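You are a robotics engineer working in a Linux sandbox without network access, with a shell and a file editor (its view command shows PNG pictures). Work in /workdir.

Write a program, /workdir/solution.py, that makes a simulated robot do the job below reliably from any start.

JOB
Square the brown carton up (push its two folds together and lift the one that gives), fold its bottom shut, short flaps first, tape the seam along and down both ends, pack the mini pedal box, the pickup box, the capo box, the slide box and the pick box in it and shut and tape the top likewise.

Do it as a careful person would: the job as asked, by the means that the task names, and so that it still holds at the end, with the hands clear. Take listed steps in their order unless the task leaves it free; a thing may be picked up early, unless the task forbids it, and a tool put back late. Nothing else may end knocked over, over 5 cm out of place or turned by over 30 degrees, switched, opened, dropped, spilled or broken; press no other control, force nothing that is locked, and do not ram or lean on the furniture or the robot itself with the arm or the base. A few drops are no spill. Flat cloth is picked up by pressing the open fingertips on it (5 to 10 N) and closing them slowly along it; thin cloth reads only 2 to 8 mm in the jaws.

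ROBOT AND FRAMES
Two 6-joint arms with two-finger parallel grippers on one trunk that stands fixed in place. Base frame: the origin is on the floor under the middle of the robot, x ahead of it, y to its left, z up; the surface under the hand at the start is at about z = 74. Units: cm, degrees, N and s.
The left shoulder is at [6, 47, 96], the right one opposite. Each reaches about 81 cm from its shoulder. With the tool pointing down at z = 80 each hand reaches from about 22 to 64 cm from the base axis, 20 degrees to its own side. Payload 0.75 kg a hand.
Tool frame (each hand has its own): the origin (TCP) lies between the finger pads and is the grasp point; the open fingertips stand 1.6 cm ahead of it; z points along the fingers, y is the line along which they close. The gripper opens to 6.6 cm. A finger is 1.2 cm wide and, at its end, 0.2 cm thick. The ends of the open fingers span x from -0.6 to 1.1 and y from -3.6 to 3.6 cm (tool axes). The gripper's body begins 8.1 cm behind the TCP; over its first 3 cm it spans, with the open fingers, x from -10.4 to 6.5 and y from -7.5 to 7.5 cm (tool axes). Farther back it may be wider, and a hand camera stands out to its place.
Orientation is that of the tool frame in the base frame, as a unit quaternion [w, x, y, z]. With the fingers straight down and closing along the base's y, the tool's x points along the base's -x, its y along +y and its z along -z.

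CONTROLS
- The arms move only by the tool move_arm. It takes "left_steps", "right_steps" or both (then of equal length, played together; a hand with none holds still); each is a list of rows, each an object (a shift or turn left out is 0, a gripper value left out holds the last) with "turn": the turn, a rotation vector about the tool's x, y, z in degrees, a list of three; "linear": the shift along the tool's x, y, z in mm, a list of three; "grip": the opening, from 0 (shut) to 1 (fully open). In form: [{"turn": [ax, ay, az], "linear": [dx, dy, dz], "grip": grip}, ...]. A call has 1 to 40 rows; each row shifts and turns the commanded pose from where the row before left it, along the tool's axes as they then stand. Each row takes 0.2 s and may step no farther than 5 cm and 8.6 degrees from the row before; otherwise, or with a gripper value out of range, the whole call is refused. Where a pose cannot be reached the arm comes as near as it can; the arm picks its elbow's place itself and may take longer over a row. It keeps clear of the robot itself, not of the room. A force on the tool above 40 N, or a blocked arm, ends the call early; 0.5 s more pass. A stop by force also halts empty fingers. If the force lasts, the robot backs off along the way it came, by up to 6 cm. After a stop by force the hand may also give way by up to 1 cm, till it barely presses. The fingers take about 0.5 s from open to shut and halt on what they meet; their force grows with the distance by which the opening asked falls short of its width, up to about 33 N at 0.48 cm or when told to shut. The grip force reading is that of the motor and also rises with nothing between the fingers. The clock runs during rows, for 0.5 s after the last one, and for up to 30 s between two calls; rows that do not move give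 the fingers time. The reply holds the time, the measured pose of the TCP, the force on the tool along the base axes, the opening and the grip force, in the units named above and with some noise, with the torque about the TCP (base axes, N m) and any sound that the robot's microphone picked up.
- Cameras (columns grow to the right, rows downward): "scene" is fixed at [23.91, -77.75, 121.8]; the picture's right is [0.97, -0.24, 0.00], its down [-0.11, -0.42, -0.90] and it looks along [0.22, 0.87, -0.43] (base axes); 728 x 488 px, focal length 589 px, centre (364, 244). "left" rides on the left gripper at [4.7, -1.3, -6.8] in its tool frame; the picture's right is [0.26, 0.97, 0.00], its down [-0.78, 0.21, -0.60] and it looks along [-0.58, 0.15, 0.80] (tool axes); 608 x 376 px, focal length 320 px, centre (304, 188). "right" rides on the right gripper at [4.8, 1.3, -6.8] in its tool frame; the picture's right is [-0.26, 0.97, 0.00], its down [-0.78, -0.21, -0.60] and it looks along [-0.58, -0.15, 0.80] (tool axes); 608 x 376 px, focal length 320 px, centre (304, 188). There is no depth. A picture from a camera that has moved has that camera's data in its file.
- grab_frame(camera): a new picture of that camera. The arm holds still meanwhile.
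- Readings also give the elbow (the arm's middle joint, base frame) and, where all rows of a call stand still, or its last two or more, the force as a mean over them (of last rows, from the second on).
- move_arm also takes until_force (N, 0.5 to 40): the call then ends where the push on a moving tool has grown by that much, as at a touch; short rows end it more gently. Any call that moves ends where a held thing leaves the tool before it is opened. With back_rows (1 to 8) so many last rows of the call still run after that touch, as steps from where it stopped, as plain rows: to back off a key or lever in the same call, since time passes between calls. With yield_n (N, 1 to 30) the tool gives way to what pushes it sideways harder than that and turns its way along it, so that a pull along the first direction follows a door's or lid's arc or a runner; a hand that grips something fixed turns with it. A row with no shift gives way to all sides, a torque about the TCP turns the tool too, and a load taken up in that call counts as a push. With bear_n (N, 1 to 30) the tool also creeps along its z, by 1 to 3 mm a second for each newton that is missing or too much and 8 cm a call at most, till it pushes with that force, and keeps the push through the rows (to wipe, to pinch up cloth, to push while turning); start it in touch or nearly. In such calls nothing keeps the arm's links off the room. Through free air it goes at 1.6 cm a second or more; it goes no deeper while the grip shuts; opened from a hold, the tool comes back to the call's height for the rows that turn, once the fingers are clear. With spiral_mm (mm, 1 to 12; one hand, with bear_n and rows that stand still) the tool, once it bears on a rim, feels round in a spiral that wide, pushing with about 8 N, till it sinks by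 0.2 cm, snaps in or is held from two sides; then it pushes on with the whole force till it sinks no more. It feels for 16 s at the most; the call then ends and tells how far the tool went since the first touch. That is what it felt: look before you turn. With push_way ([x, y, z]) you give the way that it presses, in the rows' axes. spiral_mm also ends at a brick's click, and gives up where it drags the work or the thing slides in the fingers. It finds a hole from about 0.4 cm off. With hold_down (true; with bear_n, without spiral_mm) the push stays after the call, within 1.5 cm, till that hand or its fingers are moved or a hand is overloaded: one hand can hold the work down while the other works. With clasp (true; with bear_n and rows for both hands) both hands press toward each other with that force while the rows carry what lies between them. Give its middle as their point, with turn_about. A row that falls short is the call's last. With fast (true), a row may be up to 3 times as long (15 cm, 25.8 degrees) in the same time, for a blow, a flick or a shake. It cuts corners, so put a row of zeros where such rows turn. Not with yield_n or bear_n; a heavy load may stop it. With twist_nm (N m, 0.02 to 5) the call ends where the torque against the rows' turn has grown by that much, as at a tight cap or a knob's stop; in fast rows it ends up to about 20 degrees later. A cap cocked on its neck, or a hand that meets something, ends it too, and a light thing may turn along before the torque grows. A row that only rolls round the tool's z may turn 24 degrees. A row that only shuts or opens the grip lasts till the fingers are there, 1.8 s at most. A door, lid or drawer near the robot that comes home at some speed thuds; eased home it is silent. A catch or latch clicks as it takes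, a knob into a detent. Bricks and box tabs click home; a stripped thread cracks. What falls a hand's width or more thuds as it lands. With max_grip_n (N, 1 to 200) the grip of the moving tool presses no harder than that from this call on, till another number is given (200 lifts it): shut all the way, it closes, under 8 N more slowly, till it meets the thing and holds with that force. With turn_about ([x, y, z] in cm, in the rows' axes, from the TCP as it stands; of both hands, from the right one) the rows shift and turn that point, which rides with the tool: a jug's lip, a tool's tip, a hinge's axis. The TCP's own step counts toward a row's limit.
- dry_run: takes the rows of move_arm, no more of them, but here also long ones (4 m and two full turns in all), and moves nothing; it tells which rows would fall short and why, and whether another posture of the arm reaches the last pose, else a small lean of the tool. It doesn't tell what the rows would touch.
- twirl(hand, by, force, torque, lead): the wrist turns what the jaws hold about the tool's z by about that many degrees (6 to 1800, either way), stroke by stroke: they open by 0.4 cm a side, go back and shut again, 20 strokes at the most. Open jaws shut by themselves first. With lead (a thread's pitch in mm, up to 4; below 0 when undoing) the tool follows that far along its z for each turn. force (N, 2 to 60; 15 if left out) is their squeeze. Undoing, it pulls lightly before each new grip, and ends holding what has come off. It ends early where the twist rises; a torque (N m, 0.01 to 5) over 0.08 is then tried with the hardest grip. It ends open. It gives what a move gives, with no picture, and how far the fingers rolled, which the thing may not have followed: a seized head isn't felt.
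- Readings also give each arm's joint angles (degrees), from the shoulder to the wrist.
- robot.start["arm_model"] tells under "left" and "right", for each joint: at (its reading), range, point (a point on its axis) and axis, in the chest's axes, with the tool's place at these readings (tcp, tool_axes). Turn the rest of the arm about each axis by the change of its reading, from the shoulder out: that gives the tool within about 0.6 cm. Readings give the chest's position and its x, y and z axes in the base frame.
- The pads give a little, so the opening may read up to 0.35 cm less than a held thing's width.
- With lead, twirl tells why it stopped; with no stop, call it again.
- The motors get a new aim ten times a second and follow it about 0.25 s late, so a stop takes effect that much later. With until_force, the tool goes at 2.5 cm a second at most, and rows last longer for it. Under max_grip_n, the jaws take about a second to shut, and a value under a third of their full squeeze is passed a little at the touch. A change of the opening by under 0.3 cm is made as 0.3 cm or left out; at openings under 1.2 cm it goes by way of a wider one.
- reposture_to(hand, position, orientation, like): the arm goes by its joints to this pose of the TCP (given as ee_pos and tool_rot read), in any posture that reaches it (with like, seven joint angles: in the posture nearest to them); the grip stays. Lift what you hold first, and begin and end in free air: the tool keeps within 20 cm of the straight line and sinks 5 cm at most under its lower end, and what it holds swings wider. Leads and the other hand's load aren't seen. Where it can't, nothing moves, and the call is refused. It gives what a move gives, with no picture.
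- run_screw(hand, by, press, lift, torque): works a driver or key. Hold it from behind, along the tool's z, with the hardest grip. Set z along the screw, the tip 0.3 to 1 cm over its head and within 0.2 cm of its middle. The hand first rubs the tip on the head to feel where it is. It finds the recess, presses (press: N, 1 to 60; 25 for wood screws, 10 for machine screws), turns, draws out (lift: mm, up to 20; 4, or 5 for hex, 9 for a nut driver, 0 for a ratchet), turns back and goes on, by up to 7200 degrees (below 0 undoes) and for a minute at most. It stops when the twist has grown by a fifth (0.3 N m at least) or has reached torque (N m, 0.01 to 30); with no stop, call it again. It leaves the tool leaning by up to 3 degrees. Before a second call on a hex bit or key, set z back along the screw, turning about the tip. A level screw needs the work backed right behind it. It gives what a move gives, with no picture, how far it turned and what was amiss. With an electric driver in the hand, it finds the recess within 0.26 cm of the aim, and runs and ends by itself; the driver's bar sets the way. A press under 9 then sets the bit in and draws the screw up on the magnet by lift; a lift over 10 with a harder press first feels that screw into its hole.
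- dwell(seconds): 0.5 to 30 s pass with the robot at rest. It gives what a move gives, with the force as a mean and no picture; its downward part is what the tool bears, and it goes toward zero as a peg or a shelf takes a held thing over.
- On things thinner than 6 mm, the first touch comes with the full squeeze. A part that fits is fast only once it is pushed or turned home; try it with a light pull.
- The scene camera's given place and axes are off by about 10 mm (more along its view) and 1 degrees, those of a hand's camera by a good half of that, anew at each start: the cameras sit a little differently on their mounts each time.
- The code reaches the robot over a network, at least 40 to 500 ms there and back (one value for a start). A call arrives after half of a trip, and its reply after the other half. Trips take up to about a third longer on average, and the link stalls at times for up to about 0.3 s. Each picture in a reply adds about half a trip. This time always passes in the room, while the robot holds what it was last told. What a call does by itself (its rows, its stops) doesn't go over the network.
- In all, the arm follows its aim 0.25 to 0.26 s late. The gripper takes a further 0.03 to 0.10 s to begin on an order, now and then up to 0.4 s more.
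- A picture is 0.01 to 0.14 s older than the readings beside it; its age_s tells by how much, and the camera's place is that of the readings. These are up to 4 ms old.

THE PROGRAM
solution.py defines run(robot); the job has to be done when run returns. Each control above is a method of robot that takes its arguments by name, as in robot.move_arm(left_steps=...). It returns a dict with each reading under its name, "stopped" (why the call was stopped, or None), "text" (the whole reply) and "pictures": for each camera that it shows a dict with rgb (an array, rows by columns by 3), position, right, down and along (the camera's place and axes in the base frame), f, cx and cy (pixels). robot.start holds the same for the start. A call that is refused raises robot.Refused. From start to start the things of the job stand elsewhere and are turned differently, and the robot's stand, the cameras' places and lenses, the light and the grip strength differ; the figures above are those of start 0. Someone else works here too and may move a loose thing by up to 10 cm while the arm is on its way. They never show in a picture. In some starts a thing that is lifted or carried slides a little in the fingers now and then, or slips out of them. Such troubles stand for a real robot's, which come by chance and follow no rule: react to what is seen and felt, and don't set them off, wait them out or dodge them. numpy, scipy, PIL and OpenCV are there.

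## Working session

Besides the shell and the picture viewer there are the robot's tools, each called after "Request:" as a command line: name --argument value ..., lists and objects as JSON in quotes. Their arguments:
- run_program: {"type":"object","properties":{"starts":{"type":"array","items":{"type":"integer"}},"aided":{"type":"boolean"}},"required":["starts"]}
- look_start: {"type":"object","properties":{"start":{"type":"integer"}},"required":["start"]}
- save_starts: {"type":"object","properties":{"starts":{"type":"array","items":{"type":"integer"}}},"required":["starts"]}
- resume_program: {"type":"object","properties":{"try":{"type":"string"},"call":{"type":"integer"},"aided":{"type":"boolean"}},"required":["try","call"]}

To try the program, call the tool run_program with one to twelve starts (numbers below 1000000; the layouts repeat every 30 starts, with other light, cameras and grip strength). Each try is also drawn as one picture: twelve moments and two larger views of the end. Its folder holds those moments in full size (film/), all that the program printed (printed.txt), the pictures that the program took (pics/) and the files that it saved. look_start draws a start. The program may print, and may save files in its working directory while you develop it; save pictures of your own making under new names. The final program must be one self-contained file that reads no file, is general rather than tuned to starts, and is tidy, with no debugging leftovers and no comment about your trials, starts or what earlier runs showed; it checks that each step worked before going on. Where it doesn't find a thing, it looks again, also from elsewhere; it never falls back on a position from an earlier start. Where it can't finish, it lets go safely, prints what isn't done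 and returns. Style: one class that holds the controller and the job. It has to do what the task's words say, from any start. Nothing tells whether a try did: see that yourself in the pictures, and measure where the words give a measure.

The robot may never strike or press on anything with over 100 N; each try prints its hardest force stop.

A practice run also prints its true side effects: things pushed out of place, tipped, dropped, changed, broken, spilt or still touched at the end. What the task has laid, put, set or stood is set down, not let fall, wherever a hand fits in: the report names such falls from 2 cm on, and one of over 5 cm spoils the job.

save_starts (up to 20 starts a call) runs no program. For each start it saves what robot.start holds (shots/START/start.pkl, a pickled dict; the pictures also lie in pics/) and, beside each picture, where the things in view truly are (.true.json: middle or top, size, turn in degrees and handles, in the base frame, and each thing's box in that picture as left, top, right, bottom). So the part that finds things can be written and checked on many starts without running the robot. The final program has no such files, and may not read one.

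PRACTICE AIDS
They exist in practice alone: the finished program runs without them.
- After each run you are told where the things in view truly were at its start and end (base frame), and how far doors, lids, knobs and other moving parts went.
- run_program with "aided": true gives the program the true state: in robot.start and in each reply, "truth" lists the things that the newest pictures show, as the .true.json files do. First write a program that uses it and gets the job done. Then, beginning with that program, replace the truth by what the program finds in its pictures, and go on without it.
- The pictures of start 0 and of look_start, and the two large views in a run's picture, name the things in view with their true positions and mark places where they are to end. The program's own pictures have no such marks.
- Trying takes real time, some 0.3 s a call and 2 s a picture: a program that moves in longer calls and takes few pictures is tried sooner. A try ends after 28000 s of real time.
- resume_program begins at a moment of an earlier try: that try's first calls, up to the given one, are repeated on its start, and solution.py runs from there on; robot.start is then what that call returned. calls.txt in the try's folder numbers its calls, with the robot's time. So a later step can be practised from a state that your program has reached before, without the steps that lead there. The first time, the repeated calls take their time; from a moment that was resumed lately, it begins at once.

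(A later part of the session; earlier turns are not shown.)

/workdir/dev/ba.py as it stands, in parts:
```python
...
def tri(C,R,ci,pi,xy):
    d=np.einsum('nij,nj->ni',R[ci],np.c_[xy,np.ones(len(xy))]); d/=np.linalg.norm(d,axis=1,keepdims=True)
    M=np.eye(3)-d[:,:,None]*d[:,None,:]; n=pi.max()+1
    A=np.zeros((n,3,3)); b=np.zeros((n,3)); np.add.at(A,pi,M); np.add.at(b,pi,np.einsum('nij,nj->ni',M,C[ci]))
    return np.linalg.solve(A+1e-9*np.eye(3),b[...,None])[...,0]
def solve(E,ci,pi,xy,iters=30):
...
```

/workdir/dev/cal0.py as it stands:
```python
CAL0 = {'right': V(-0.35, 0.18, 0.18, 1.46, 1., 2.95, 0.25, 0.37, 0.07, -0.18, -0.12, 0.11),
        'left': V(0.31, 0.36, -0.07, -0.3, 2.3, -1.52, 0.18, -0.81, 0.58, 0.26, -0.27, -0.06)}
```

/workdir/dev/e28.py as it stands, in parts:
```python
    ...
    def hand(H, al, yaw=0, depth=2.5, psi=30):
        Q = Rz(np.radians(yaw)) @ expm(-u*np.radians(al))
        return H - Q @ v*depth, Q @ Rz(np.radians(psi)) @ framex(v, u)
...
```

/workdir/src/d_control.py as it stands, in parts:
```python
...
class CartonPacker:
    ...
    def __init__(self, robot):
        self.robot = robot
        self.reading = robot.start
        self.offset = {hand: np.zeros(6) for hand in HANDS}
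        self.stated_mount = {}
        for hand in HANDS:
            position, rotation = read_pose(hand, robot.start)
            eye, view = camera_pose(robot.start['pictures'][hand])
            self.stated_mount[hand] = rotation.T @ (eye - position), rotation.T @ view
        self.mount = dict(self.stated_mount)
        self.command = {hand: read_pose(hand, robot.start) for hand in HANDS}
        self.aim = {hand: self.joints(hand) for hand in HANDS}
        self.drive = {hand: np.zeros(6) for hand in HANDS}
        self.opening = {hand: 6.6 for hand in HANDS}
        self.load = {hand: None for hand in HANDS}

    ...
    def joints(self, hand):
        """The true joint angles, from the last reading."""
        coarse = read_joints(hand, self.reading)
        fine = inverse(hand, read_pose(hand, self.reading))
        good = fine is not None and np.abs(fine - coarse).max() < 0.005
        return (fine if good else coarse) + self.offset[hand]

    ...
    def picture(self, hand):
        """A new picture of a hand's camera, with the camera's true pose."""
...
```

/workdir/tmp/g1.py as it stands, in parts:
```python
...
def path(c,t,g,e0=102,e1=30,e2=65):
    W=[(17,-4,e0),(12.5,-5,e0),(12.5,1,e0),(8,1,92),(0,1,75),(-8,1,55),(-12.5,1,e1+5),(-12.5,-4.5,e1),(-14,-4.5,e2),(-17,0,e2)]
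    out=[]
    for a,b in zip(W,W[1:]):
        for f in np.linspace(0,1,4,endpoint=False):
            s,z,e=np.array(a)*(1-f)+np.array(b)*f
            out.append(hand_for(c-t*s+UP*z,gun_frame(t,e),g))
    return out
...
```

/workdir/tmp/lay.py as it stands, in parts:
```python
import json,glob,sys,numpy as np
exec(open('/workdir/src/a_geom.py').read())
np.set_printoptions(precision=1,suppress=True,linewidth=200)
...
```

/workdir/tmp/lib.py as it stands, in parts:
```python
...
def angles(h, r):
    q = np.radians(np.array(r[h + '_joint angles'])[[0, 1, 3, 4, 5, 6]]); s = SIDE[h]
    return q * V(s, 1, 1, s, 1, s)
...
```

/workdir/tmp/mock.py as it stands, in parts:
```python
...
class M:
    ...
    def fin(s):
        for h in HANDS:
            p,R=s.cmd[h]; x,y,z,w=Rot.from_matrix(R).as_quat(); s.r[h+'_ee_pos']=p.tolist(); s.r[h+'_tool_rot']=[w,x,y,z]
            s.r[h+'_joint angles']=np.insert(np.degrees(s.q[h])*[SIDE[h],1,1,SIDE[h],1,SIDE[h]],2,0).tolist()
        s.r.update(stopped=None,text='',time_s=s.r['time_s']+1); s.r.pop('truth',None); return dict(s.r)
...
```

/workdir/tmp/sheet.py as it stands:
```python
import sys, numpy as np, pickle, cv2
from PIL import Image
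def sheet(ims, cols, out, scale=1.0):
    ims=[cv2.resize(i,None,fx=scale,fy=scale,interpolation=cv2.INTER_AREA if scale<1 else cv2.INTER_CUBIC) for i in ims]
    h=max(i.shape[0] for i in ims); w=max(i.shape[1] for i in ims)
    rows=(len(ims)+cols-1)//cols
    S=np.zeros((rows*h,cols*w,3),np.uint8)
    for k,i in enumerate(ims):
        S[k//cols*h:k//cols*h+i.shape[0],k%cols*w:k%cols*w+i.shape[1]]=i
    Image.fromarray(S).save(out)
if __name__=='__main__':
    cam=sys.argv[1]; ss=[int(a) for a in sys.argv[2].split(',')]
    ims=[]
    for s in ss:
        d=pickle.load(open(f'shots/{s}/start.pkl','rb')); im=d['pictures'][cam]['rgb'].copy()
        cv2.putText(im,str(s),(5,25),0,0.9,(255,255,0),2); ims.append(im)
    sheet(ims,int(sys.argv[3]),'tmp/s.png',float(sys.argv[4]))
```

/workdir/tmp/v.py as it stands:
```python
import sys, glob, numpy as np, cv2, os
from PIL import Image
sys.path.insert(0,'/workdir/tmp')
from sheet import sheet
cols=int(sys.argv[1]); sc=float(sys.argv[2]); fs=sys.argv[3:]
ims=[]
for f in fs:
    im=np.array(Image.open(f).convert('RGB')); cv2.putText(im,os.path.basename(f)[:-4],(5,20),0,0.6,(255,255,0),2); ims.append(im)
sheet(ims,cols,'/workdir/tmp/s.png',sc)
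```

```bash
cd /workdir
cp src/a_geom.py dev/old_geom.py; cp src/d_control.py dev/old_control.py; sed -i 's#src/a_geom.py#dev/old_geom.py#' tmp/lay.py
cat > src/a_geom.py <<'EOF'
"""Squares a flat carton, tapes its bottom, packs five boxes in it and tapes it shut.

Units are cm, degrees, N and s. A frame is a 4 x 4 matrix, given in the base frame unless
said otherwise. Most functions take stacks of frames, so that many candidate motions can
be judged at once. A solid is a list of blocks, each a frame with its three half sizes.
"""
import itertools
import re
from types import SimpleNamespace

import cv2
import numpy as np
from scipy.optimize import minimize
from scipy.spatial.transform import Rotation

HANDS = ('left', 'right')
OTHER = {'left': 'right', 'right': 'left'}
TABLE = 74.0


class Trouble(Exception):
    """A step could not be planned, or did not work."""


# ---------------------------------------------------------------- geometry

def vec(*values):
    return np.array(values, float)


def norm(v):
    return np.linalg.norm(v, axis=-1)


def unit(v):
    return v / norm(v)[..., None]


def sin(degrees):
    return np.sin(np.radians(degrees))


def cos(degrees):
    return np.cos(np.radians(degrees))


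def atan(y, x):
    return np.degrees(np.arctan2(y, x))


def wrap(degrees, period=360):
    return (degrees + period / 2) % period - period / 2


def grid(*ranges):
    """All combinations of the values, as columns that broadcast against a row of waypoints."""
    return [values.reshape(-1, 1).astype(float) for values in np.meshgrid(*ranges, indexing='ij')]


def shift(x=0.0, y=0.0, z=0.0):
    offset = np.stack(np.broadcast_arrays(x, y, z), -1)
    frame = np.zeros(offset.shape[:-1] + (4, 4)) + np.eye(4)
    frame[..., :3, 3] = offset
    return frame


def turn(axis, degrees):
    i, j = {'x': (1, 2), 'y': (2, 0), 'z': (0, 1)}[axis]
    frame = np.zeros(np.shape(degrees) + (4, 4)) + np.eye(4)
    frame[..., i, i] = frame[..., j, j] = cos(degrees)
    frame[..., j, i] = sin(degrees)
    frame[..., i, j] = -frame[..., j, i]
    return frame


def stand(x, y, z, yaw):
    return shift(x, y, z) @ turn('z', yaw)


def lean(toward, degrees):
    """A tool that points down and leans its tips along the bearing `toward`.

    Its jaws close across that bearing, and its camera is on the low side.
    """
    return turn('z', toward) @ turn('y', 180 - np.asarray(degrees))


def origin(frame):
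    return frame[..., :3, 3]


def yaw_of(frame):
    return atan(frame[..., 1, 0], frame[..., 0, 0])


def invert(frame):
    back = np.zeros_like(frame)
    back[..., :3, :3] = np.swapaxes(frame[..., :3, :3], -1, -2)
    back[..., :3, 3:] = -back[..., :3, :3] @ frame[..., :3, 3:]
    back[..., 3, 3] = 1
    return back


def apply(frame, points):
    return points @ np.swapaxes(frame[..., :3, :3], -1, -2) + frame[..., None, :3, 3]


def step_frame(step):
    """The frame of a shift and a rotation vector, six numbers in all."""
    frame = shift(*step[:3])
    frame[:3, :3] = Rotation.from_rotvec(step[3:], degrees=True).as_matrix()
    return frame


def step_between(a, b):
    """The shift and the rotation vector from a to b, in the axes of a."""
    change = invert(a) @ b
    return np.r_[origin(change), Rotation.from_matrix(change[:3, :3]).as_rotvec(degrees=True)]


def ramp(*values, count=5):
    """Evenly spaced values from each of the given ones to the next."""
    return np.interp(np.arange((len(values) - 1) * count + 1) / count, np.arange(len(values)), values)


def join(*paths):
    """Paths, or stacks of candidate paths, one after the other."""
    paths = [path if path.ndim > 2 else path[None] for path in paths]
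    stack = np.broadcast_shapes(*[path.shape[:-3] for path in paths])
    return np.concatenate([np.broadcast_to(path, stack + path.shape[-3:]) for path in paths], -3)


def block(frame, *size):
    return frame, vec(*size) / 2


def moved(frame, solid):
    return [(frame @ part, half) for part, half in solid]


def distance(points, solid):
    """How far the points are from a solid; below zero inside it."""
    nearest = np.full(points.shape[:-1], 99.0)
    for frame, half in solid:
        out = np.abs((points - origin(frame)) @ frame[:3, :3]) - half
        x, y, z = out[..., 0], out[..., 1], out[..., 2]
        gap = np.sqrt(np.maximum(x, 0) ** 2 + np.maximum(y, 0) ** 2 + np.maximum(z, 0) ** 2)
        nearest = np.minimum(nearest, gap + np.minimum(np.maximum(np.maximum(x, y), z), 0))
    return nearest


def outline(solid, spacing=2.5):
    """Points along the edges of a solid."""
    points = []
    for frame, half in solid:
        shares = np.array(list(itertools.product(*[np.linspace(-1, 1, int(2 * h / spacing) + 2) for h in half])))
        points.append(apply(frame, shares[(np.abs(shares) == 1).sum(1) >= 2] * half))
    return np.vstack(points)


# ---------------------------------------------------------------- the arms

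SHOULDER = {'left': vec(6, 47, 96), 'right': vec(6, -47, 96)}
JOINT_SIGN = {'left': vec(-1, 1, 1, -1, 1, -1), 'right': np.ones(6)}
UPPER_ARM, FOREARM, HAND = vec(5.95, 0, 30), 30.0, 19.97
# The wrist is kept bent one way, so that no move runs through its singular posture.
JOINT_LOW = vec(-174, -103, 3, -174, 6, -174.5)
JOINT_HIGH = vec(174, 69, 177, 174, 125, 174.5)
# How far each joint trails its aim through friction, and how far it sags.
FRICTION = vec(0.12, 0.85, 0.45, 0.15, 0.35, 0.3)
SAG = vec(0, 0.2, 0.3, 0, 0, 0)
OPEN = 6.6
# The tool's frame, seen from the middle of the fingertips.
TIPS = shift(-0.25, 0, -1.6)
PLATFORM = [block(shift(-3, 0, 63.3), 40, 200, 40)]

# Balls (x, y, z, radius) that fill a finger, from its face outward, and the rest of the left hand.
FINGER_BALLS = np.array(
    [(x, y, z, r) for xs, y, z, r in [((-0.2, 0.7), 0.15, 1.35, 0.25), ((-0.4, 0.75), 0.38, 0.5, 0.4),
                                      ((-0.65, 0.85), 0.67, -0.6, 0.65), ((-0.95, 0.95), 1.0, -2, 0.95),
                                      ((-1.7, 0, 1.3), 1.35, -4.2, 1.3), ((-1, 1), 1.4, -6.4, 1.35)] for x in xs])
PALM_BALLS = np.array(
    [(x, y, -9.2, 1.25) for x in (-1.8, 1.4) for y in np.linspace(-6.4, 6.4, 8)]
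    + [(x, y, z, r) for x, z, r in [(-1.2, -11.7, 2.2), (-5.3, -12.4, 1.2), (-8, -12.2, 1.6), (-10.2, -11.3, 1.6)]
       for y in (-1, 1)]
    + [(4.9, -1.9, -8.6, 1.4), (4.9, -0.7, -8.6, 1.4)] + [(0, 0, z, 3.8) for z in (-15.5, -18, -20)])


def arm_frames(hand, q):
    """The frames of the elbow and of the tool at these joint angles."""
    q = np.moveaxis(q, -1, 0)
    elbow = stand(*SHOULDER[hand], q[0]) @ turn('y', q[1]) @ shift(*UPPER_ARM) @ turn('y', q[2])
    return elbow, elbow @ stand(0, 0, FOREARM, q[3]) @ turn('y', q[4]) @ stand(0, 0, HAND, q[5])


def forward(hand, q):
    return arm_frames(hand, q)[1]


def wrist_of(tool):
    return origin(tool) - tool[..., :3, 2] * HAND


def inverse(hand, tool):
    """The joint angles for a frame of the tool; those of a stretched arm where it is out of reach."""
    x, y, z = np.moveaxis(wrist_of(tool) - SHOULDER[hand], -1, 0)
    out, upper, crank = np.hypot(x, y), norm(UPPER_ARM), atan(UPPER_ARM[0], UPPER_ARM[2])
    bend = np.degrees(np.arccos(np.clip((out ** 2 + z ** 2 - upper ** 2 - FOREARM ** 2) / (2 * upper * FOREARM), -1, 1)))
    base, lift = atan(y, x), atan(out, z) - atan(FOREARM * sin(bend), upper + FOREARM * cos(bend)) - crank
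    m = turn('y', -lift - bend - crank) @ turn('z', -base) @ tool
    return np.stack([base, lift, bend + crank, atan(m[..., 1, 2], m[..., 0, 2]),
                     atan(np.hypot(m[..., 0, 2], m[..., 1, 2]), m[..., 2, 2]), atan(m[..., 2, 1], -m[..., 2, 0])], -1)


def slack(hand, paths):
    """How far paths stay from the limits of the arm, in cm; five degrees count as one."""
    q = inverse(hand, paths)
    limits = np.minimum(q - JOINT_LOW, JOINT_HIGH - q).min(-1) / 5
    reach = 60.4 - norm(wrist_of(paths) - SHOULDER[hand])
    jumps = np.abs(np.diff(q, axis=-2)).max((-1, -2), initial=0) > 150
    return np.minimum(limits, reach).min(-1) - 20 * jumps


def hand_balls(hand, opening):
    """The balls of a hand in the tool's frame. Those of the fingertips come first."""
    finger = FINGER_BALLS + vec(0, opening / 2, 0, 0)
    fingers = np.stack([finger, finger * vec(1, -1, 1, 1)], 1).reshape(-1, 4)
    return np.vstack([fingers, PALM_BALLS * vec(1, 1 if hand == 'left' else -1, 1, 1)])


def arm_balls(hand, q, balls):
    """The centres and radii of the balls of a hand, and of more balls along its arm."""
    elbow, tool = arm_frames(hand, q)
    elbow, shares = origin(elbow)[..., None, :], np.linspace(0, 1, 7)[:-1, None]
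    links = [elbow + (end - elbow) * shares for end in (wrist_of(tool)[..., None, :], SHOULDER[hand])]
    return np.concatenate([apply(tool, balls[:, :3])] + links, -2), np.r_[balls[:, 3], [3.8] * 6, [4.5] * 6]


def read_tool(hand, reading):
    w, x, y, z = reading[hand + '_tool_rot']
    frame = shift(*reading[hand + '_ee_pos'])
    frame[:3, :3] = Rotation.from_quat([x, y, z, w]).as_matrix()
    return frame


def read_joints(hand, reading):
    return vec(*reading[hand + '_joint angles'])[[0, 1, 3, 4, 5, 6]] * JOINT_SIGN[hand]


def read_camera(picture):
    u, _, vt = np.linalg.svd(np.column_stack([picture['right'], picture['down'], picture['along']]))
    frame = shift(*picture['position'])
    frame[:3, :3] = u @ vt
    return frame

EOF
cat > src/c_vision.py <<'EOF'

# ---------------------------------------------------------------- calibration

# The joint angles (left, right) from which the hand cameras survey the table.
SURVEY = [((-28, -10, 91, -2, 97, -13), (52, 6, 77, 5, 98, 37)),
          ((20, -14, 132, -45, 74, 97), (68, 4, 116, -48, 35, 10)),
          ((-25, -38, 145, -86, 33, -56), (17, 9, 95, 68, 54, 62)),
          ((7, 44, 78, -60, 106, -24), (47, 40, 48, 5, 90, -59)),
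          ((-36, 40, 59, -40, 82, 18), (-11, 34, 77, 48, 102, -46)),
          ((-41, 28, 62, -21, 73, -2), (-53, 2, 155, 66, 95, 2)),
          ((-73, 46, 54, 56, 102, 15), (-23, -46, 145, 48, 69, -117)),
          ((-58, 18, 60, -6, 100, -27), (13, -21, 102, -2, 103, -1))]
# How far off a hand's joint readings and its camera's mount may be, and a single picture beyond that.
ERROR_SPREAD = vec(1, 1.5, 1.5, 2.5, 2.5, 2.5, 0.6, 0.6, 0.6, 0.5, 0.5, 0.5)
PICTURE_SPREAD = vec(0.04, 0.04, 0.04, 0.08, 0.08, 0.08)
FINGER_CORNERS = np.array([(x, y, z) for xs, ys, z in [((-0.35, 0.85), (0, 0.2), 1.6), ((-1.7, 1.7), (0, 1.8), -1.5),
                                                       ((-3, 2.6), (0, 2.6), -4.2)] for x in xs for y in ys])


def camera_frame(shot, errors):
    """Where the camera of a picture was, given the errors of its arm's readings and of its mount."""
    return forward(shot.hand, shot.joints + errors[:6]) @ shot.mount @ step_frame(errors[6:])


def project(shot, points, camera=None):
    """The pixels of points in a picture."""
    local = apply(invert(shot.camera if camera is None else camera), points)
    return local[..., :2] / np.maximum(local[..., 2:], 0.5) * shot.focal + shot.centre


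def rays(shot, pixels):
    return unit(np.c_[(pixels - shot.centre) / shot.focal, np.ones(len(pixels))]) @ shot.camera[:3, :3].T


def finger_mask(shot, border):
    """Where a picture is not covered by the hand's own fingers."""
    mask = np.ones(shot.rgb.shape[:2], np.uint8)
    for side in (1, -1):
        corners = (FINGER_CORNERS + vec(0, shot.opening / 2, 0)) * vec(1, side, 1)
        pixels = project(shot, corners, invert(shot.tool) @ shot.camera)
        cv2.fillConvexPoly(mask, cv2.convexHull(np.round(pixels).astype(np.int32)), 0)
    return cv2.erode(mask, np.ones((2 * border + 1,) * 2))


def feature_tracks(shots):
    """Sightings of points that three or more pictures show: picture, point and pixel of each."""
    sift, features, parent = cv2.SIFT_create(1400, contrastThreshold=0.015), [], {}
    for shot in shots:
        keys, looks = sift.detectAndCompute(cv2.cvtColor(shot.rgb, cv2.COLOR_RGB2GRAY), finger_mask(shot, 14))
        looks = np.ones((0, 128), np.float32) if looks is None else looks
        features.append((np.array([key.pt for key in keys]).reshape(-1, 2) - 0.25, np.sqrt(looks / looks.sum(1)[:, None])))

    def root(key):
        while parent.setdefault(key, key) != key:
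            key = parent[key]
        return key

    for i, j in itertools.combinations(range(len(shots)), 2):
        if min(len(features[i][0]), len(features[j][0])) < 15:
            continue
        alike = features[i][1] @ features[j][1].T
        a, b = np.arange(len(alike)), alike.argmax(1)
        mutual, best = alike.argmax(0)[b] == a, alike[a, b]
        alike[a, b] = 0
        ray_a, ray_b = rays(shots[i], features[i][0]), rays(shots[j], features[j][0][b])
        across = unit(np.cross(origin(shots[i].camera) - origin(shots[j].camera), ray_a))
        good = mutual & (1 - best < 0.56 * (1 - alike.max(1))) & (np.abs((across * ray_b).sum(1)) < 0.15)
        a, b = a[good], b[good]
        if len(a) < 15:
            continue
        flat = [(features[k][0][index] - shots[k].centre) / shots[k].focal for k, index in ((i, a), (j, b))]
        _, agree = cv2.findEssentialMat(*flat, np.eye(3), cv2.RANSAC, 0.999, 1 / shots[i].focal, 300)
        if agree is not None and agree.sum() >= 15:
            for x, y in zip(a[agree[:, 0] > 0], b[agree[:, 0] > 0]):
                parent[root((i, x))] = root((j, y))
    groups = {}
    for key in list(parent):
        groups.setdefault(root(key), []).append(key)
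    tracks = [group for group in groups.values() if len(group) == len({i for i, _ in group}) >= 3]
    rows = np.array([(i, k, *features[i][0][x]) for k, track in enumerate(tracks) for i, x in track]).reshape(-1, 4)
    return rows[:, 0].astype(int), rows[:, 1].astype(int), rows[:, 2:]


def totals(index, values, count):
    """The sums of the values that have the same index."""
    columns = [np.bincount(index, column, count) for column in values.reshape(len(index), -1).T]
    return np.stack(columns, -1).reshape((count,) + values.shape[1:])


def adjust_bundle(shots, picture, point, pixels):
    """Fits both hands' errors and the points to the sightings.

    Returns the errors, the points that fit well, and how many of those each picture shows.
    """
    count, points_count = len(shots), point.max() + 1
    focal = np.array([shot.focal for shot in shots])[picture, None]
    seen = (pixels - np.array([shot.centre for shot in shots])[picture]) / focal
    cameras = np.array([shot.camera for shot in shots])
    ray = unit(np.einsum('nij,nj->ni', cameras[picture, :3, :3], np.c_[seen, np.ones(len(seen))]))
    across = np.eye(3) - ray[:, :, None] * ray[:, None, :]
    points = np.linalg.solve(totals(point, across, points_count) + 1e-6 * np.eye(3),
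                             totals(point, across @ origin(cameras)[picture, :, None], points_count))[..., 0]
    prior = np.r_[ERROR_SPREAD, ERROR_SPREAD, np.tile(PICTURE_SPREAD, count)] ** -2.0
    unknowns, chain = np.zeros(len(prior)), np.c_[np.zeros((6 * count, 24)), np.eye(6 * count)]
    for k in range(24):
        for i, shot in enumerate(shots):
            first = 12 * HANDS.index(shot.hand)
            errors = unknowns[first:first + 12]
            camera = camera_frame(shot, errors)
            cameras[i] = camera @ step_frame(unknowns[24 + 6 * i:30 + 6 * i])
            if k % 6 == 0:
                chain[6 * i:6 * i + 6, first:first + 12] = np.array(
                    [step_between(camera, camera_frame(shot, errors + nudge)) for nudge in np.eye(12) * 0.01]).T / 0.01
        view = invert(cameras)[picture]
        local = apply(view, points[point, None])[:, 0]
        depth = np.maximum(local[:, 2:], 3)
        miss, scale = (local[:, :2] / depth - seen) * focal, max(0.6, 20 * 0.7 ** k)
        weight = ((local[:, 2] > 3) / (scale ** 2 + norm(miss) ** 2))[:, None, None]
        slope = np.concatenate([np.eye(2) + np.zeros((len(seen), 1, 1)), -(local[:, :2] / depth)[..., None]], 2)
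        slope *= (focal / depth)[..., None]
        by_point = slope @ view[:, :3, :3]
        by_camera = np.concatenate([-slope, np.radians(np.cross(slope, local[:, None]))], 2)
        point_t, camera_t = (weight * np.swapaxes(by, 1, 2) for by in (by_point, by_camera))
        loose = np.linalg.inv(totals(point, point_t @ by_point, points_count) + 1e-3 * np.eye(3))
        pull = totals(point, point_t @ miss[..., None], points_count)
        mixed = np.zeros((points_count, count, 6, 3))
        mixed[point, picture] = camera_t @ by_point
        mixed = mixed.reshape(points_count, -1, 3)
        passed = mixed @ loose
        stiffness = -np.tensordot(passed, mixed, ((0, 2), (0, 2)))
        for i, own in enumerate(totals(picture, camera_t @ by_camera, count)):
            stiffness[6 * i:6 * i + 6, 6 * i:6 * i + 6] += own
        force = totals(picture, camera_t @ miss[..., None], count).ravel() - (passed @ pull).sum(0)[:, 0]
        change = -np.linalg.solve(chain.T @ stiffness @ chain + np.diag(prior), chain.T @ force + prior * unknowns)
        unknowns += change
        points -= (loose @ (pull + ((chain @ change) @ mixed)[..., None]))[..., 0]
    fits = (norm(miss) < 1.2) & (local[:, 2] > 3)
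    sharp = (np.bincount(point, fits) >= 3) & (np.trace(loose, axis1=1, axis2=2) < 0.3 ** 2)
    errors = dict(zip(HANDS, unknowns[:24].reshape(2, 12)))
    return errors, points[sharp], np.bincount(picture, fits & sharp[point], count)

EOF
cat > tmp/t.py <<'EOF'
import pickle,time
for f in ('a_geom','c_vision'): exec(open(f'/workdir/src/{f}.py').read())
exec(open('dev/cal0.py').read())
np.set_printoptions(precision=2,suppress=True,linewidth=200)
for s in (0,10,18,20):
    d=pickle.load(open(f'runs/041_start{s}/survey.pkl','rb')); S=[]
    for o in d['shots']:
        m=shift(*d['mount'][o.hand][0]); m[:3,:3]=d['mount'][o.hand][1]
        sh=SimpleNamespace(hand=o.hand,rgb=o.rgb,focal=o.focal,centre=o.centre-.5,joints=np.degrees(o.read_joints),opening=o.opening,mount=m)
        sh.tool=forward(sh.hand,sh.joints); sh.camera=camera_frame(sh,np.zeros(12)); S.append(sh)
    t=time.time(); tr=feature_tracks(S); t1=time.time(); e,P,n=adjust_bundle(S,*tr); print(s,len(tr[0]),round(t1-t,1),round(time.time()-t1,1),len(P),n.astype(int)); print(e['left'],e['right'],sep='\n')
    z=P[(np.abs(P[:,2]-74)<.3)&(P[:,0]<80)]; A=np.c_[z[:,:2]-[45,0],np.ones(len(z))]; print('table',len(z),np.linalg.lstsq(A,z[:,2],rcond=None)[0]*[50,50,1])
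print(CAL0)
EOF
python tmp/t.py
```

```text
Traceback (most recent call last):
  File "/workdir/tmp/t.py", line 3, in <module>
    exec(open('dev/cal0.py').read())
    ~~~~^^^^^^^^^^^^^^^^^^^^^^^^^^^^
  File "<string>", line 1, in <module>
NameError: name 'V' is not defined
```

```bash
cd /workdir; sed -i "s#exec(open('dev/cal0.py').read())#V=vec; exec(open('dev/cal0.py').read())#" tmp/t.py; python tmp/t.py
```

```text
0 633 1.3 0.2 126 [ 6 47 23 23 53 41  2  6  0 38 41 41 36 57 51  0]
[ 0.18  0.57  0.03 -0.36  2.08 -1.88 -0.79 -0.58  0.4  -0.07 -0.3  -0.26]
[-0.45  0.53  0.15  1.55  0.97  3.03  0.27 -0.25 -0.15  0.03  0.16  0.25]
table 1 [185.51  83.9    0.22]
10 431 1.4 0.2 87 [10 39  0 12 46 23  0  3  0 13 26 33 37 46 42  0]
[ 0.26  0.06  0.42  1.13 -0.74  2.26  0.41  0.06 -0.37 -0.57 -0.13 -0.01]
[-0.45  0.03 -0.12  3.01 -2.26  3.14  0.23 -0.08 -0.76  0.15  0.44  0.47]
table 0 [0. 0. 0.]
18 272 1.2 0.2 39 [ 6  0  0  1 16  4  0 13  3 10 11  9 15 10 26  6]
[ 1.04  0.29  0.18 -0.11 -0.17 -0.56  0.48 -0.16 -0.27 -0.03  0.3   0.16]
[-1.15 -0.01 -0.54  5.03 -1.7  -3.85 -0.12 -0.23 -0.34 -0.15 -0.32 -0.42]
table 0 [0. 0. 0.]
20 342 1.2 0.2 40 [13 15  5  0 26 15  0  3  3  5  9  6 11 10 28  0]
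[ 0.6   0.15 -0.12 -1.6   0.75  0.31  0.45 -0.42  0.85 -0.58 -0.14 -0.12]
[-0.58 -0.11  0.36  1.62 -0.4  -1.7  -0.55  0.27 -0.25  0.28 -0.07 -0.1 ]
table 0 [0. 0. 0.]
{'right': array([-0.35,  0.18,  0.18,  1.46,  1.  ,  2.95,  0.25,  0.37,  0.07, -0.18, -0.12,  0.11]), 'left': array([ 0.31,  0.36, -0.07, -0.3 ,  2.3 , -1.52,  0.18, -0.81,  0.58,  0.26, -0.27, -0.06])}
```

```bash
cd /workdir; python tmp/v.py 4 0.72 $(ls runs/041_start18/pics/*.png | grep -v 000_)
```

```text
(no output)
```

View /workdir/tmp/s.png

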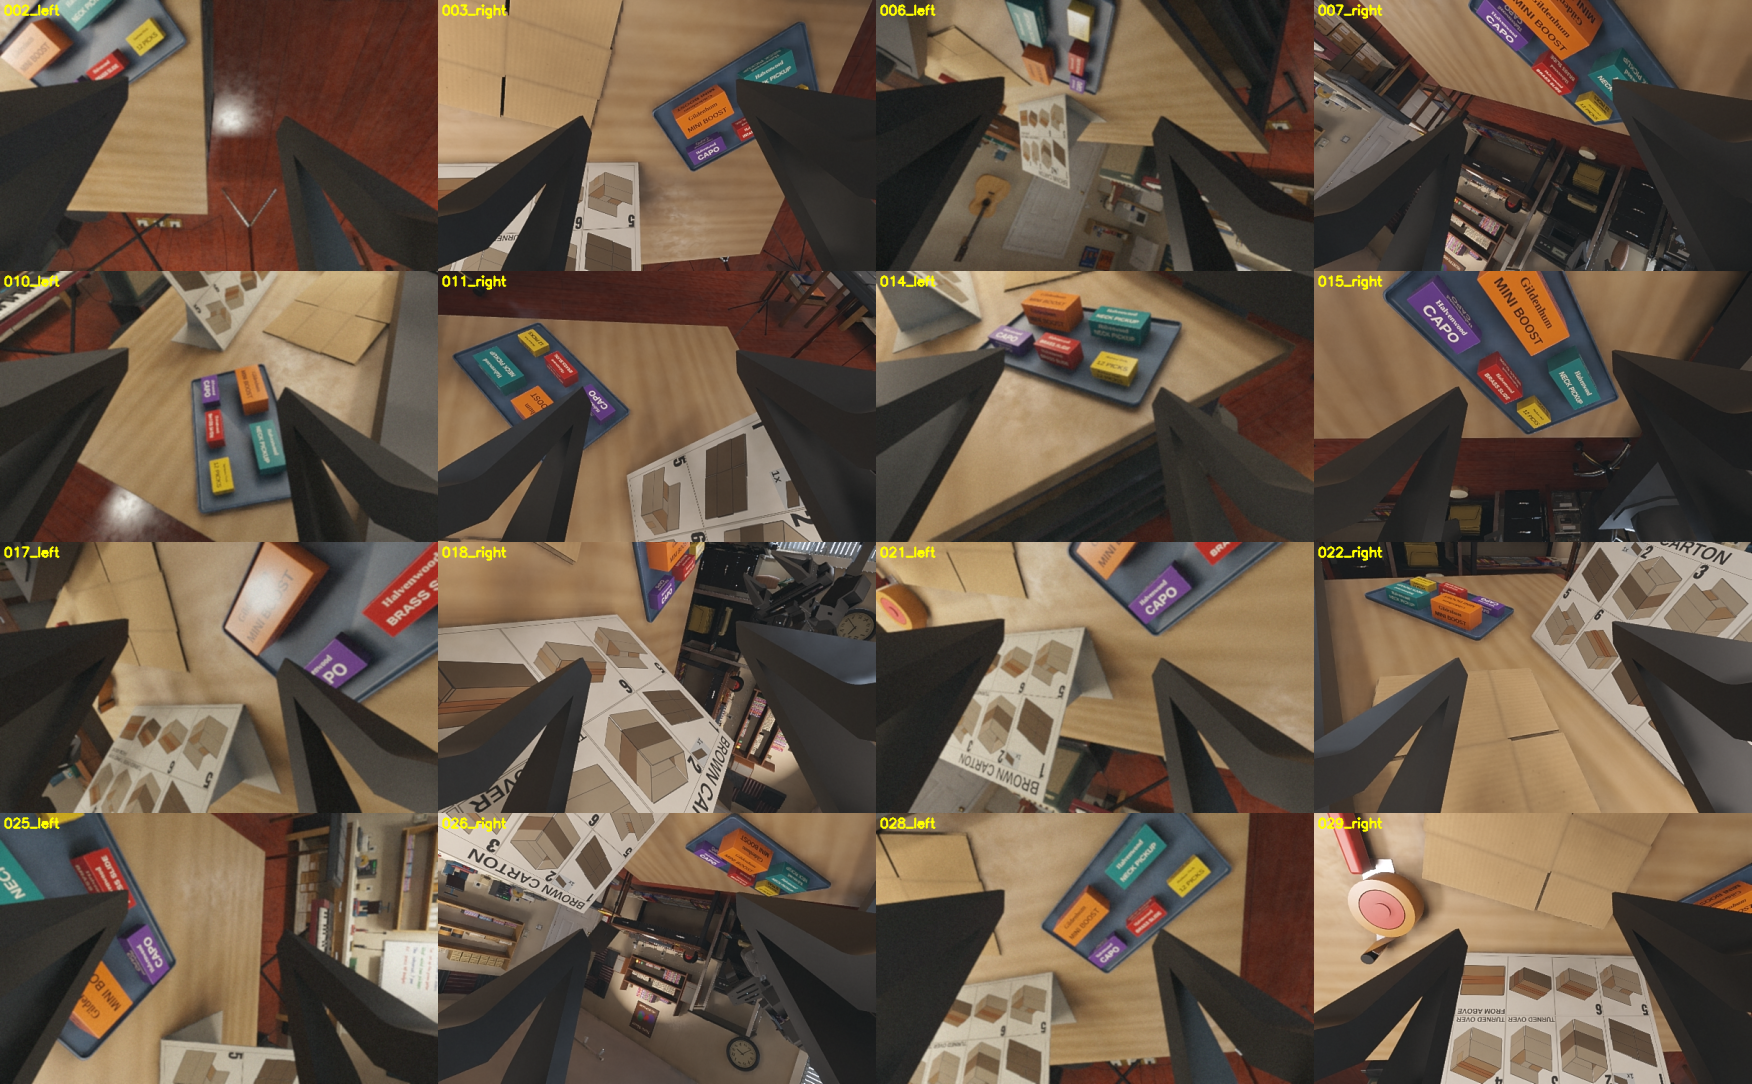

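```bash
cd /workdir; python - <<'EOF'
s=open('src/c_vision.py').read()
a=s.index('def feature_tracks'); b=s.index('def totals')
s=s[:a]+'''def plane_to_picture(shot, plane, scale):
    """The homography from a raster on a frame's x-y plane, `scale` pixels to the cm, into a picture."""
    lens = np.array([[shot.focal, 0, shot.centre[0]], [0, shot.focal, shot.centre[1]], [0, 0, 1]])
    return lens @ (invert(shot.camera) @ plane)[:3, [0, 1, 3]] @ np.diag([1 / scale, 1 / scale, 1])


def features(shot):
    """Pixels and descriptors of a picture's features: as it is, and as if it faced each of the PLANES."""
    grey, free = cv2.cvtColor(shot.rgb, cv2.COLOR_RGB2GRAY), finger_mask(shot, 10)
    free[:4] = free[-4:] = free[:, :4] = free[:, -4:] = 0
    sift, found = cv2.SIFT_create(1200, contrastThreshold=0.012, enable_precise_upscale=True), []
    for plane, size in [(None, None)] + PLANES:
        if plane is None:
            warp, view, mask = np.eye(3), grey, free
        else:
            warp, size = plane_to_picture(shot, plane, 8), (8 * size[0], 8 * size[1])
            view = cv2.warpPerspective(grey, warp, size, flags=cv2.INTER_CUBIC | cv2.WARP_INVERSE_MAP,
                                       borderMode=cv2.BORDER_REPLICATE)
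            mask = cv2.warpPerspective(free, warp, size, flags=cv2.INTER_NEAREST | cv2.WARP_INVERSE_MAP)
        keys = [key for key in sift.detect(view, mask) if key.size < 14 and (warp @ vec(*key.pt, 1))[2] > 0]
        if plane is not None:
            keys = list({key.pt: key for key in keys}.values())
            for key in keys:
                key.angle = 0
        looks = sift.compute(view, keys)[1] if keys else np.ones((0, 128), np.float32)
        pixels = np.array([(*key.pt, 1) for key in keys]).reshape(-1, 3) @ warp.T
        found.append((pixels[:, :2] / pixels[:, 2:], np.sqrt(looks / (looks.sum(1)[:, None] + 1))))
    return found


def matches(shot_a, shot_b, found_a, found_b, tolerance):
    """The features that look alike in two pictures, among those whose rays pass within the tolerance."""
    (pixels_a, looks_a), (pixels_b, looks_b) = found_a, found_b
    if min(len(pixels_a), len(pixels_b)) < 2:
        return np.zeros((0, 2), int)
    ray_a, ray_b = rays(shot_a, pixels_a), rays(shot_b, pixels_b)
    base = unit(origin(shot_b.camera) - origin(shot_a.camera))
    meet = (np.abs(unit(np.cross(base, ray_a)) @ ray_b.T) < tolerance) & ((ray_a @ base)[:, None] > ray_b @ base - tolerance)
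    alike = looks_a @ looks_b.T * meet
    a, b = np.arange(len(alike)), alike.argmax(1)
    mutual, best = alike.argmax(0)[b] == a, alike[a, b]
    alike[a, b] = 0
    return np.c_[a, b][mutual & (best > 0.88) & (1 - best < 0.6 * (1 - alike.max(1)))]


def feature_tracks(shots, found, rough):
    """Sightings of points that three or more pictures show: picture, point and pixel of each."""
    parent = {}

    def root(key):
        while parent.setdefault(key, key) != key:
            key = parent[key]
        return key

    for i, j in itertools.combinations(range(len(shots)), 2):
        pairs = [((i, kind, a), (j, kind, b)) for kind, both in enumerate(zip(found[i], found[j]))
                 for a, b in matches(shots[i], shots[j], *both, 0.15 if rough else 0.008)]
        if rough:
            if len(pairs) < 12:
                continue
            flat = [np.array([(found[k][kind][0][x] - shots[k].centre) / shots[k].focal for k, kind, x in side])
                    for side in zip(*pairs)]
            _, agree = cv2.findEssentialMat(*flat, np.eye(3), cv2.RANSAC, 0.999, 1 / shots[i].focal, 300)
            pairs = list(itertools.compress(pairs, agree[:, 0])) if agree is not None and agree.sum() >= 12 else []
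        for a, b in pairs:
            parent[root(a)] = root(b)
    groups = {}
    for key in list(parent):
        groups.setdefault(root(key), []).append(key)
    tracks = [group for group in groups.values() if len(group) == len({key[0] for key in group}) >= 3]
    if len(tracks) < 30:
        raise Trouble('the pictures have too little in common to calibrate the arms')
    rows = np.array([(i, k, *found[i][kind][0][x]) for k, track in enumerate(tracks) for i, kind, x in track])
    return rows[:, 0].astype(int), rows[:, 1].astype(int), rows[:, 2:]


'''+s[b:]
s=s.replace("FINGER_CORNERS =","""# Planes, with their extents, that lie about as the table's top and the leaflet's face do.
PLANES = [(shift(15, -70, TABLE + 3), (65, 120)), (shift(55, -65, TABLE - 4) @ turn('y', -53), (45, 90))]
FINGER_CORNERS =""")
s=s.replace("def adjust_bundle(shots, picture, point, pixels):","def adjust_bundle(shots, errors, picture, point, pixels, blur):")
s=s.replace("""Fits both hands' errors and the points to the sightings.
""","""Fits both hands' errors and the points to sightings that may at first miss by `blur` pixels.
""")
s=s.replace("unknowns, chain = np.zeros(len(prior)), np.c_[np.zeros((6 * count, 24)), np.eye(6 * count)]","unknowns = np.r_[errors['left'], errors['right'], np.zeros(6 * count)]\n    chain = np.c_[np.zeros((6 * count, 24)), np.eye(6 * count)]")
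s=s.replace("20 * 0.7 ** k","blur * 0.7 ** k")
open('src/c_vision.py','w').write(s)
EOF
cat > tmp/t.py <<'EOF'
import pickle,time
for f in ('a_geom','c_vision'): exec(open(f'/workdir/src/{f}.py').read())
V=vec; exec(open('dev/cal0.py').read())
np.set_printoptions(precision=2,suppress=True,linewidth=200)
for s in (0,10,18,20):
    d=pickle.load(open(f'runs/041_start{s}/survey.pkl','rb')); S=[]
    for o in d['shots']:
        m=shift(*d['mount'][o.hand][0]); m[:3,:3]=d['mount'][o.hand][1]
        sh=SimpleNamespace(hand=o.hand,rgb=o.rgb,focal=o.focal,centre=o.centre-.5,joints=np.degrees(o.read_joints),opening=o.opening,mount=m)
        sh.tool=forward(sh.hand,sh.joints); sh.camera=camera_frame(sh,np.zeros(12)); S.append(sh)
    t=time.time(); F=[features(x) for x in S]; e={h:np.zeros(12) for h in HANDS}
    for rough in (True,False):
        tr=feature_tracks(S,F,rough); e,P,n=adjust_bundle(S,e,*tr,20 if rough else 2); print(s,len(tr[0]),round(time.time()-t,1),len(P),n.astype(int)); print(e['left'],e['right'],sep='\n')
        for sh in S: sh.camera=camera_frame(sh,e[sh.hand]); sh.tool=forward(sh.hand,sh.joints+e[sh.hand][:6])
    T={t['name']:t for x in d['truth'] for t in x}; out=[]
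    for k,t in T.items():
        if k.endswith('box') or k=='brown carton':
            L=apply(invert(stand(*t['centre'],t['yaw'])),P)-vec(0,0,t['size'][2]/2); m=(np.abs(L)<vec(t['size'][0]/2-.4,t['size'][1]/2-.4,.8)).all(1)
            if m.sum()>2: out.append((k[:6],int(m.sum()),round(np.median(L[m,2]),2)))
    print(out)
print(CAL0)
EOF
python tmp/t.py
```

```text
0 2688 11.2 434 [ 49 137 149 148 200 197  49  59  26 146 102 127  96 178 155  26]
[ 0.21  0.47  0.01 -0.35  2.12 -1.7  -0.74 -0.64  0.29 -0.15 -0.26 -0.22]
[-0.44  0.53  0.03  1.53  1.04  3.09  0.35 -0.23 -0.32  0.02  0.12  0.21]
0 4240 12.5 533 [ 71 150 200 171 239 251  48  68  29 185 115 167 120 219 160  35]
[ 0.21  0.5  -0.   -0.34  2.12 -1.67 -0.75 -0.66  0.29 -0.18 -0.24 -0.21]
[-0.43  0.55  0.03  1.53  1.03  3.1   0.33 -0.27 -0.34 -0.02  0.13  0.23]
[('brown ', 9, np.float64(0.2)), ('mini p', 19, np.float64(-0.37)), ('pickup', 13, np.float64(-0.5)), ('capo b', 45, np.float64(-0.31)), ('slide ', 19, np.float64(-0.43)), ('pick b', 4, np.float64(-0.56))]
10 2276 11.0 417 [ 43 129 145  90 211 163  41  32  29 142 108 148 108 184 134  20]
[ 0.25  0.04  0.38  1.12 -0.72  2.38  0.43  0.04 -0.43 -0.61 -0.09  0.02]
[-0.45 -0.03 -0.11  3.01 -2.24  3.23  0.26 -0.06 -0.85  0.17  0.44  0.47]
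10 3734 12.3 493 [ 47 129 167 108 231 191  53  36  34 161 109 168 122 211 141  32]
[ 0.26  0.    0.4   1.11 -0.72  2.38  0.42  0.04 -0.42 -0.61 -0.07  0.04]
[-0.46 -0.04 -0.12  3.02 -2.23  3.23  0.28 -0.07 -0.85  0.15  0.42  0.46]
[('brown ', 4, np.float64(0.67)), ('mini p', 6, np.float64(-0.11)), ('pickup', 20, np.float64(-0.07)), ('slide ', 13, np.float64(-0.08)), ('pick b', 10, np.float64(-0.06))]
18 2000 9.4 305 [ 33  54  35  58 124  70  53  75  48 113 114 124  73 116 147  35]
[ 0.76 -0.08  0.19 -0.11 -0.09 -0.4   0.45 -0.2  -0.37 -0.12  0.42  0.26]
[-1.16 -0.22 -0.41  5.05 -1.65 -3.73 -0.14 -0.18 -0.51 -0.14 -0.24 -0.35]
18 3303 10.4 375 [ 48  67  46  64 150  75  67  82  60 137 140 167  82 144 172  45]
[ 0.76 -0.11  0.23 -0.11 -0.07 -0.42  0.45 -0.21 -0.4  -0.14  0.41  0.25]
[-1.13 -0.24 -0.4   5.05 -1.65 -3.73 -0.14 -0.18 -0.48 -0.13 -0.24 -0.35]
[('mini p', 40, np.float64(0.1)), ('pickup', 31, np.float64(0.06)), ('capo b', 51, np.float64(0.09)), ('slide ', 16, np.float64(0.03)), ('pick b', 17, np.float64(0.07))]
20 2311 9.8 329 [ 83  58  91  68 185  92  79  52  30  76  92  92  79  89 164  34]
[ 0.54  0.02 -0.04 -1.63  0.82  0.3   0.55 -0.45  0.84 -0.67 -0.3  -0.25]
[-0.52 -0.1   0.27  1.61 -0.24 -1.64 -0.54  0.32 -0.27  0.25 -0.08 -0.1 ]
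20 3538 10.8 371 [ 99  73  92  71 194  91  85  43  38  89 101 115  90 105 181  38]
[ 0.53  0.04 -0.05 -1.64  0.82  0.31  0.54 -0.46  0.87 -0.67 -0.27 -0.23]
[-0.51 -0.14  0.35  1.61 -0.27 -1.63 -0.57  0.3  -0.23  0.25 -0.05 -0.08]
[('brown ', 7, np.float64(0.45)), ('mini p', 42, np.float64(-0.04)), ('pickup', 26, np.float64(-0.04)), ('capo b', 22, np.float64(-0.05)), ('slide ', 19, np.float64(-0.02)), ('pick b', 12, np.float64(-0.07))]
{'right': array([-0.35,  0.18,  0.18,  1.46,  1.  ,  2.95,  0.25,  0.37,  0.07, -0.18, -0.12,  0.11]), 'left': array([ 0.31,  0.36, -0.07, -0.3 ,  2.3 , -1.52,  0.18, -0.81,  0.58,  0.26, -0.27, -0.06])}
```

```bash
cd /workdir; cat > tmp/t.py <<'EOF'
import pickle,time,os
for f in ('a_geom','c_vision'): exec(open(f'/workdir/src/{f}.py').read().replace("    return errors, points[sharp]","    global DBG; DBG=(np.log(1+(norm(miss)/.6)**2).sum(), (unknowns**2*prior)[24:].sum(), unknowns[24:].reshape(-1,6), np.linalg.inv(chain.T @ stiffness @ chain + np.diag(prior)))\n    return errors, points[sharp]"))
np.set_printoptions(precision=2,suppress=True,linewidth=200)
for s in (0,10,20):
    d=pickle.load(open(f'runs/041_start{s}/survey.pkl','rb')); S=[]
    for o in d['shots']:
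        m=shift(*d['mount'][o.hand][0]); m[:3,:3]=d['mount'][o.hand][1]
        sh=SimpleNamespace(hand=o.hand,rgb=o.rgb,focal=o.focal,centre=o.centre-.5,joints=np.degrees(o.read_joints),opening=o.opening,mount=m)
        sh.tool=forward(sh.hand,sh.joints); sh.camera=camera_frame(sh,np.zeros(12)); S.append(sh)
    fn=f'tmp/tr{s}.pkl'
    if not os.path.exists(fn):
        F=[features(x) for x in S]; e={h:np.zeros(12) for h in HANDS}
        for rough in (True,False):
            tr=feature_tracks(S,F,rough); e,P,n=adjust_bundle(S,e,*tr,20 if rough else 2)
            for sh in S: sh.camera=camera_frame(sh,e[sh.hand])
        pickle.dump((tr,e),open(fn,'wb'))
    tr,e0=pickle.load(open(fn,'rb')); T={t['name']:t for x in d['truth'] for t in x}
    print('start',s,[x.focal for x in S[:2]],S[0].centre,d['start']['chest position'],d['start']['chest axes'])
    def run(tag,df=(0,0),k1=0,flex=0):
        import copy; S2=copy.deepcopy(S)
        for sh in S2:
            sh.focal*=1+df[HANDS.index(sh.hand)]; el,tl=arm_frames(sh.hand,sh.joints)
            sh.joints[1]+=flex*(np.hypot(*(wrist_of(tl)-SHOULDER[sh.hand])[:2])-45)/45; sh.camera=camera_frame(sh,e0[sh.hand])
        c=S[0].centre; x=(tr[2]-c); x=c+x*(1+k1*(norm(x)[:,None]/320)**2)
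        e,P,n=adjust_bundle(S2,e0,tr[0],tr[1],x,3); out=[]
        for k,t in T.items():
            if k.endswith('box'):
                L=apply(invert(stand(*t['centre'],t['yaw'])),P)-vec(0,0,t['size'][2]/2); m=(np.abs(L)<vec(t['size'][0]/2-.4,t['size'][1]/2-.4,1)).all(1)
                if m.sum()>2: out.append(np.median(L[m,2]))
        print(tag,'cost %.0f pic %.1f'%DBG[:2],'dz',np.array(out),'q2',e['left'][1].round(2),e['right'][1].round(2))
    run('base'); print(np.sqrt(np.diag(DBG[3]))[:24])
    for f in (-.01,.01): run(f'fl{f}',(f,0)); run(f'fr{f}',(0,f))
    for k in (-.01,.01): run(f'k{k}',k1=k)
    for k in (-.5,.5): run(f'flex{k}',flex=k)
EOF
python tmp/t.py
```

```text
start 0 [320.1, 320.1] [303.5 187.5] [-0.02, -0.0, 96.0] [[1.0, 0.0004, 0.0], [-0.0004, 1.0, 0.0], [0.0, 0.0, 1.0]]
base cost 5866 pic 20.3 dz [-0.37 -0.5  -0.31 -0.43 -0.56] q2 0.5 0.55
[0.05 0.08 0.08 0.04 0.06 0.49 0.05 0.03 0.06 0.05 0.29 0.39 0.05 0.08 0.09 0.04 0.05 0.49 0.05 0.03 0.06 0.04 0.29 0.39]
fl-0.01 cost 5897 pic 31.7 dz [-0.37 -0.49 -0.34 -0.45 -0.57] q2 0.53 0.57
fr-0.01 cost 5887 pic 26.0 dz [-0.37 -0.5  -0.33 -0.44 -0.58] q2 0.52 0.38
fl0.01 cost 5880 pic 20.4 dz [-0.36 -0.49 -0.28 -0.4  -0.55] q2 0.45 0.5
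fr0.01 cost 5900 pic 28.5 dz [-0.39 -0.51 -0.3  -0.43 -0.54] q2 0.47 0.7
k-0.01 cost 5938 pic 30.4 dz [-0.4  -0.52 -0.34 -0.46 -0.57] q2 0.54 0.53
k0.01 cost 5931 pic 33.8 dz [-0.34 -0.48 -0.29 -0.4  -0.55] q2 0.46 0.55
flex-0.5 cost 5883 pic 58.1 dz [-0.44 -0.58 -0.39 -0.52 -0.64] q2 0.78 0.67
flex0.5 cost 5884 pic 70.5 dz [-0.29 -0.42 -0.24 -0.35 -0.47] q2 0.21 0.41
start 10 [320.1, 320.1] [303.5 187.5] [0.02, 0.01, 95.99] [[1.0, 0.0, 0.0], [0.0, 1.0, 0.0], [0.0, 0.0, 1.0]]
base cost 5957 pic 13.8 dz [-0.11 -0.07 -0.08 -0.06] q2 0.0 -0.04
[0.04 0.08 0.08 0.04 0.06 0.49 0.05 0.03 0.05 0.05 0.3  0.39 0.05 0.08 0.09 0.04 0.05 0.49 0.05 0.03 0.06 0.04 0.29 0.39]
fl-0.01 cost 5991 pic 21.4 dz [-0.1  -0.1  -0.11 -0.1 ] q2 -0.01 0.02
fr-0.01 cost 5965 pic 17.2 dz [-0.11 -0.09 -0.1  -0.09] q2 0.03 -0.18
fl0.01 cost 5970 pic 20.0 dz [-0.13 -0.03 -0.04 -0.03] q2 0.01 -0.08
fr0.01 cost 5973 pic 20.4 dz [-0.11 -0.04 -0.05 -0.03] q2 -0.05 0.11
k-0.01 cost 6005 pic 28.8 dz [-0.13 -0.04 -0.09 -0.03] q2 -0.03 -0.07
k0.01 cost 6034 pic 19.4 dz [-0.13 -0.1  -0.09 -0.08] q2 0.02 0.01
flex-0.5 cost 5972 pic 63.2 dz [-0.19 -0.14 -0.16 -0.14] q2 0.3 0.15
flex0.5 cost 6000 pic 38.0 dz [-0.04 -0.01  0.    0.02] q2 -0.28 -0.21
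start 20 [320.1, 320.1] [303.5 187.5] [-0.0, 0.0, 95.99] [[1.0, 0.0, 0.0], [0.0, 1.0, 0.0], [0.0, 0.0, 1.0]]
base cost 4643 pic 19.8 dz [-0.04 -0.04 -0.05 -0.02 -0.07] q2 0.03 -0.14
[0.04 0.08 0.08 0.04 0.06 0.49 0.05 0.03 0.05 0.05 0.3  0.39 0.05 0.08 0.09 0.04 0.05 0.49 0.05 0.03 0.06 0.05 0.29 0.39]
fl-0.01 cost 4673 pic 27.8 dz [-0.09 -0.1  -0.1  -0.07 -0.09] q2 0.12 -0.07
fr-0.01 cost 4657 pic 22.7 dz [-0.05 -0.04 -0.06 -0.03 -0.04] q2 0.06 -0.25
fl0.01 cost 4679 pic 31.4 dz [-0.   -0.01 -0.    0.01 -0.04] q2 -0.01 -0.19
fr0.01 cost 4671 pic 27.2 dz [-0.04 -0.06 -0.04 -0.02 -0.09] q2 0.02 0.02
k-0.01 cost 4714 pic 27.2 dz [-0.08 -0.14 -0.08 -0.07 -0.15] q2 0.11 -0.07
k0.01 cost 4713 pic 30.1 dz [-0.01  0.02 -0.03  0.02 -0.01] q2 -0.02 -0.17
flex-0.5 cost 4667 pic 52.0 dz [-0.11 -0.11 -0.11 -0.11 -0.13] q2 0.29 0.0
flex0.5 cost 4678 pic 68.7 dz [0.03 0.02 0.02 0.05 0.01] q2 -0.22 -0.3
```

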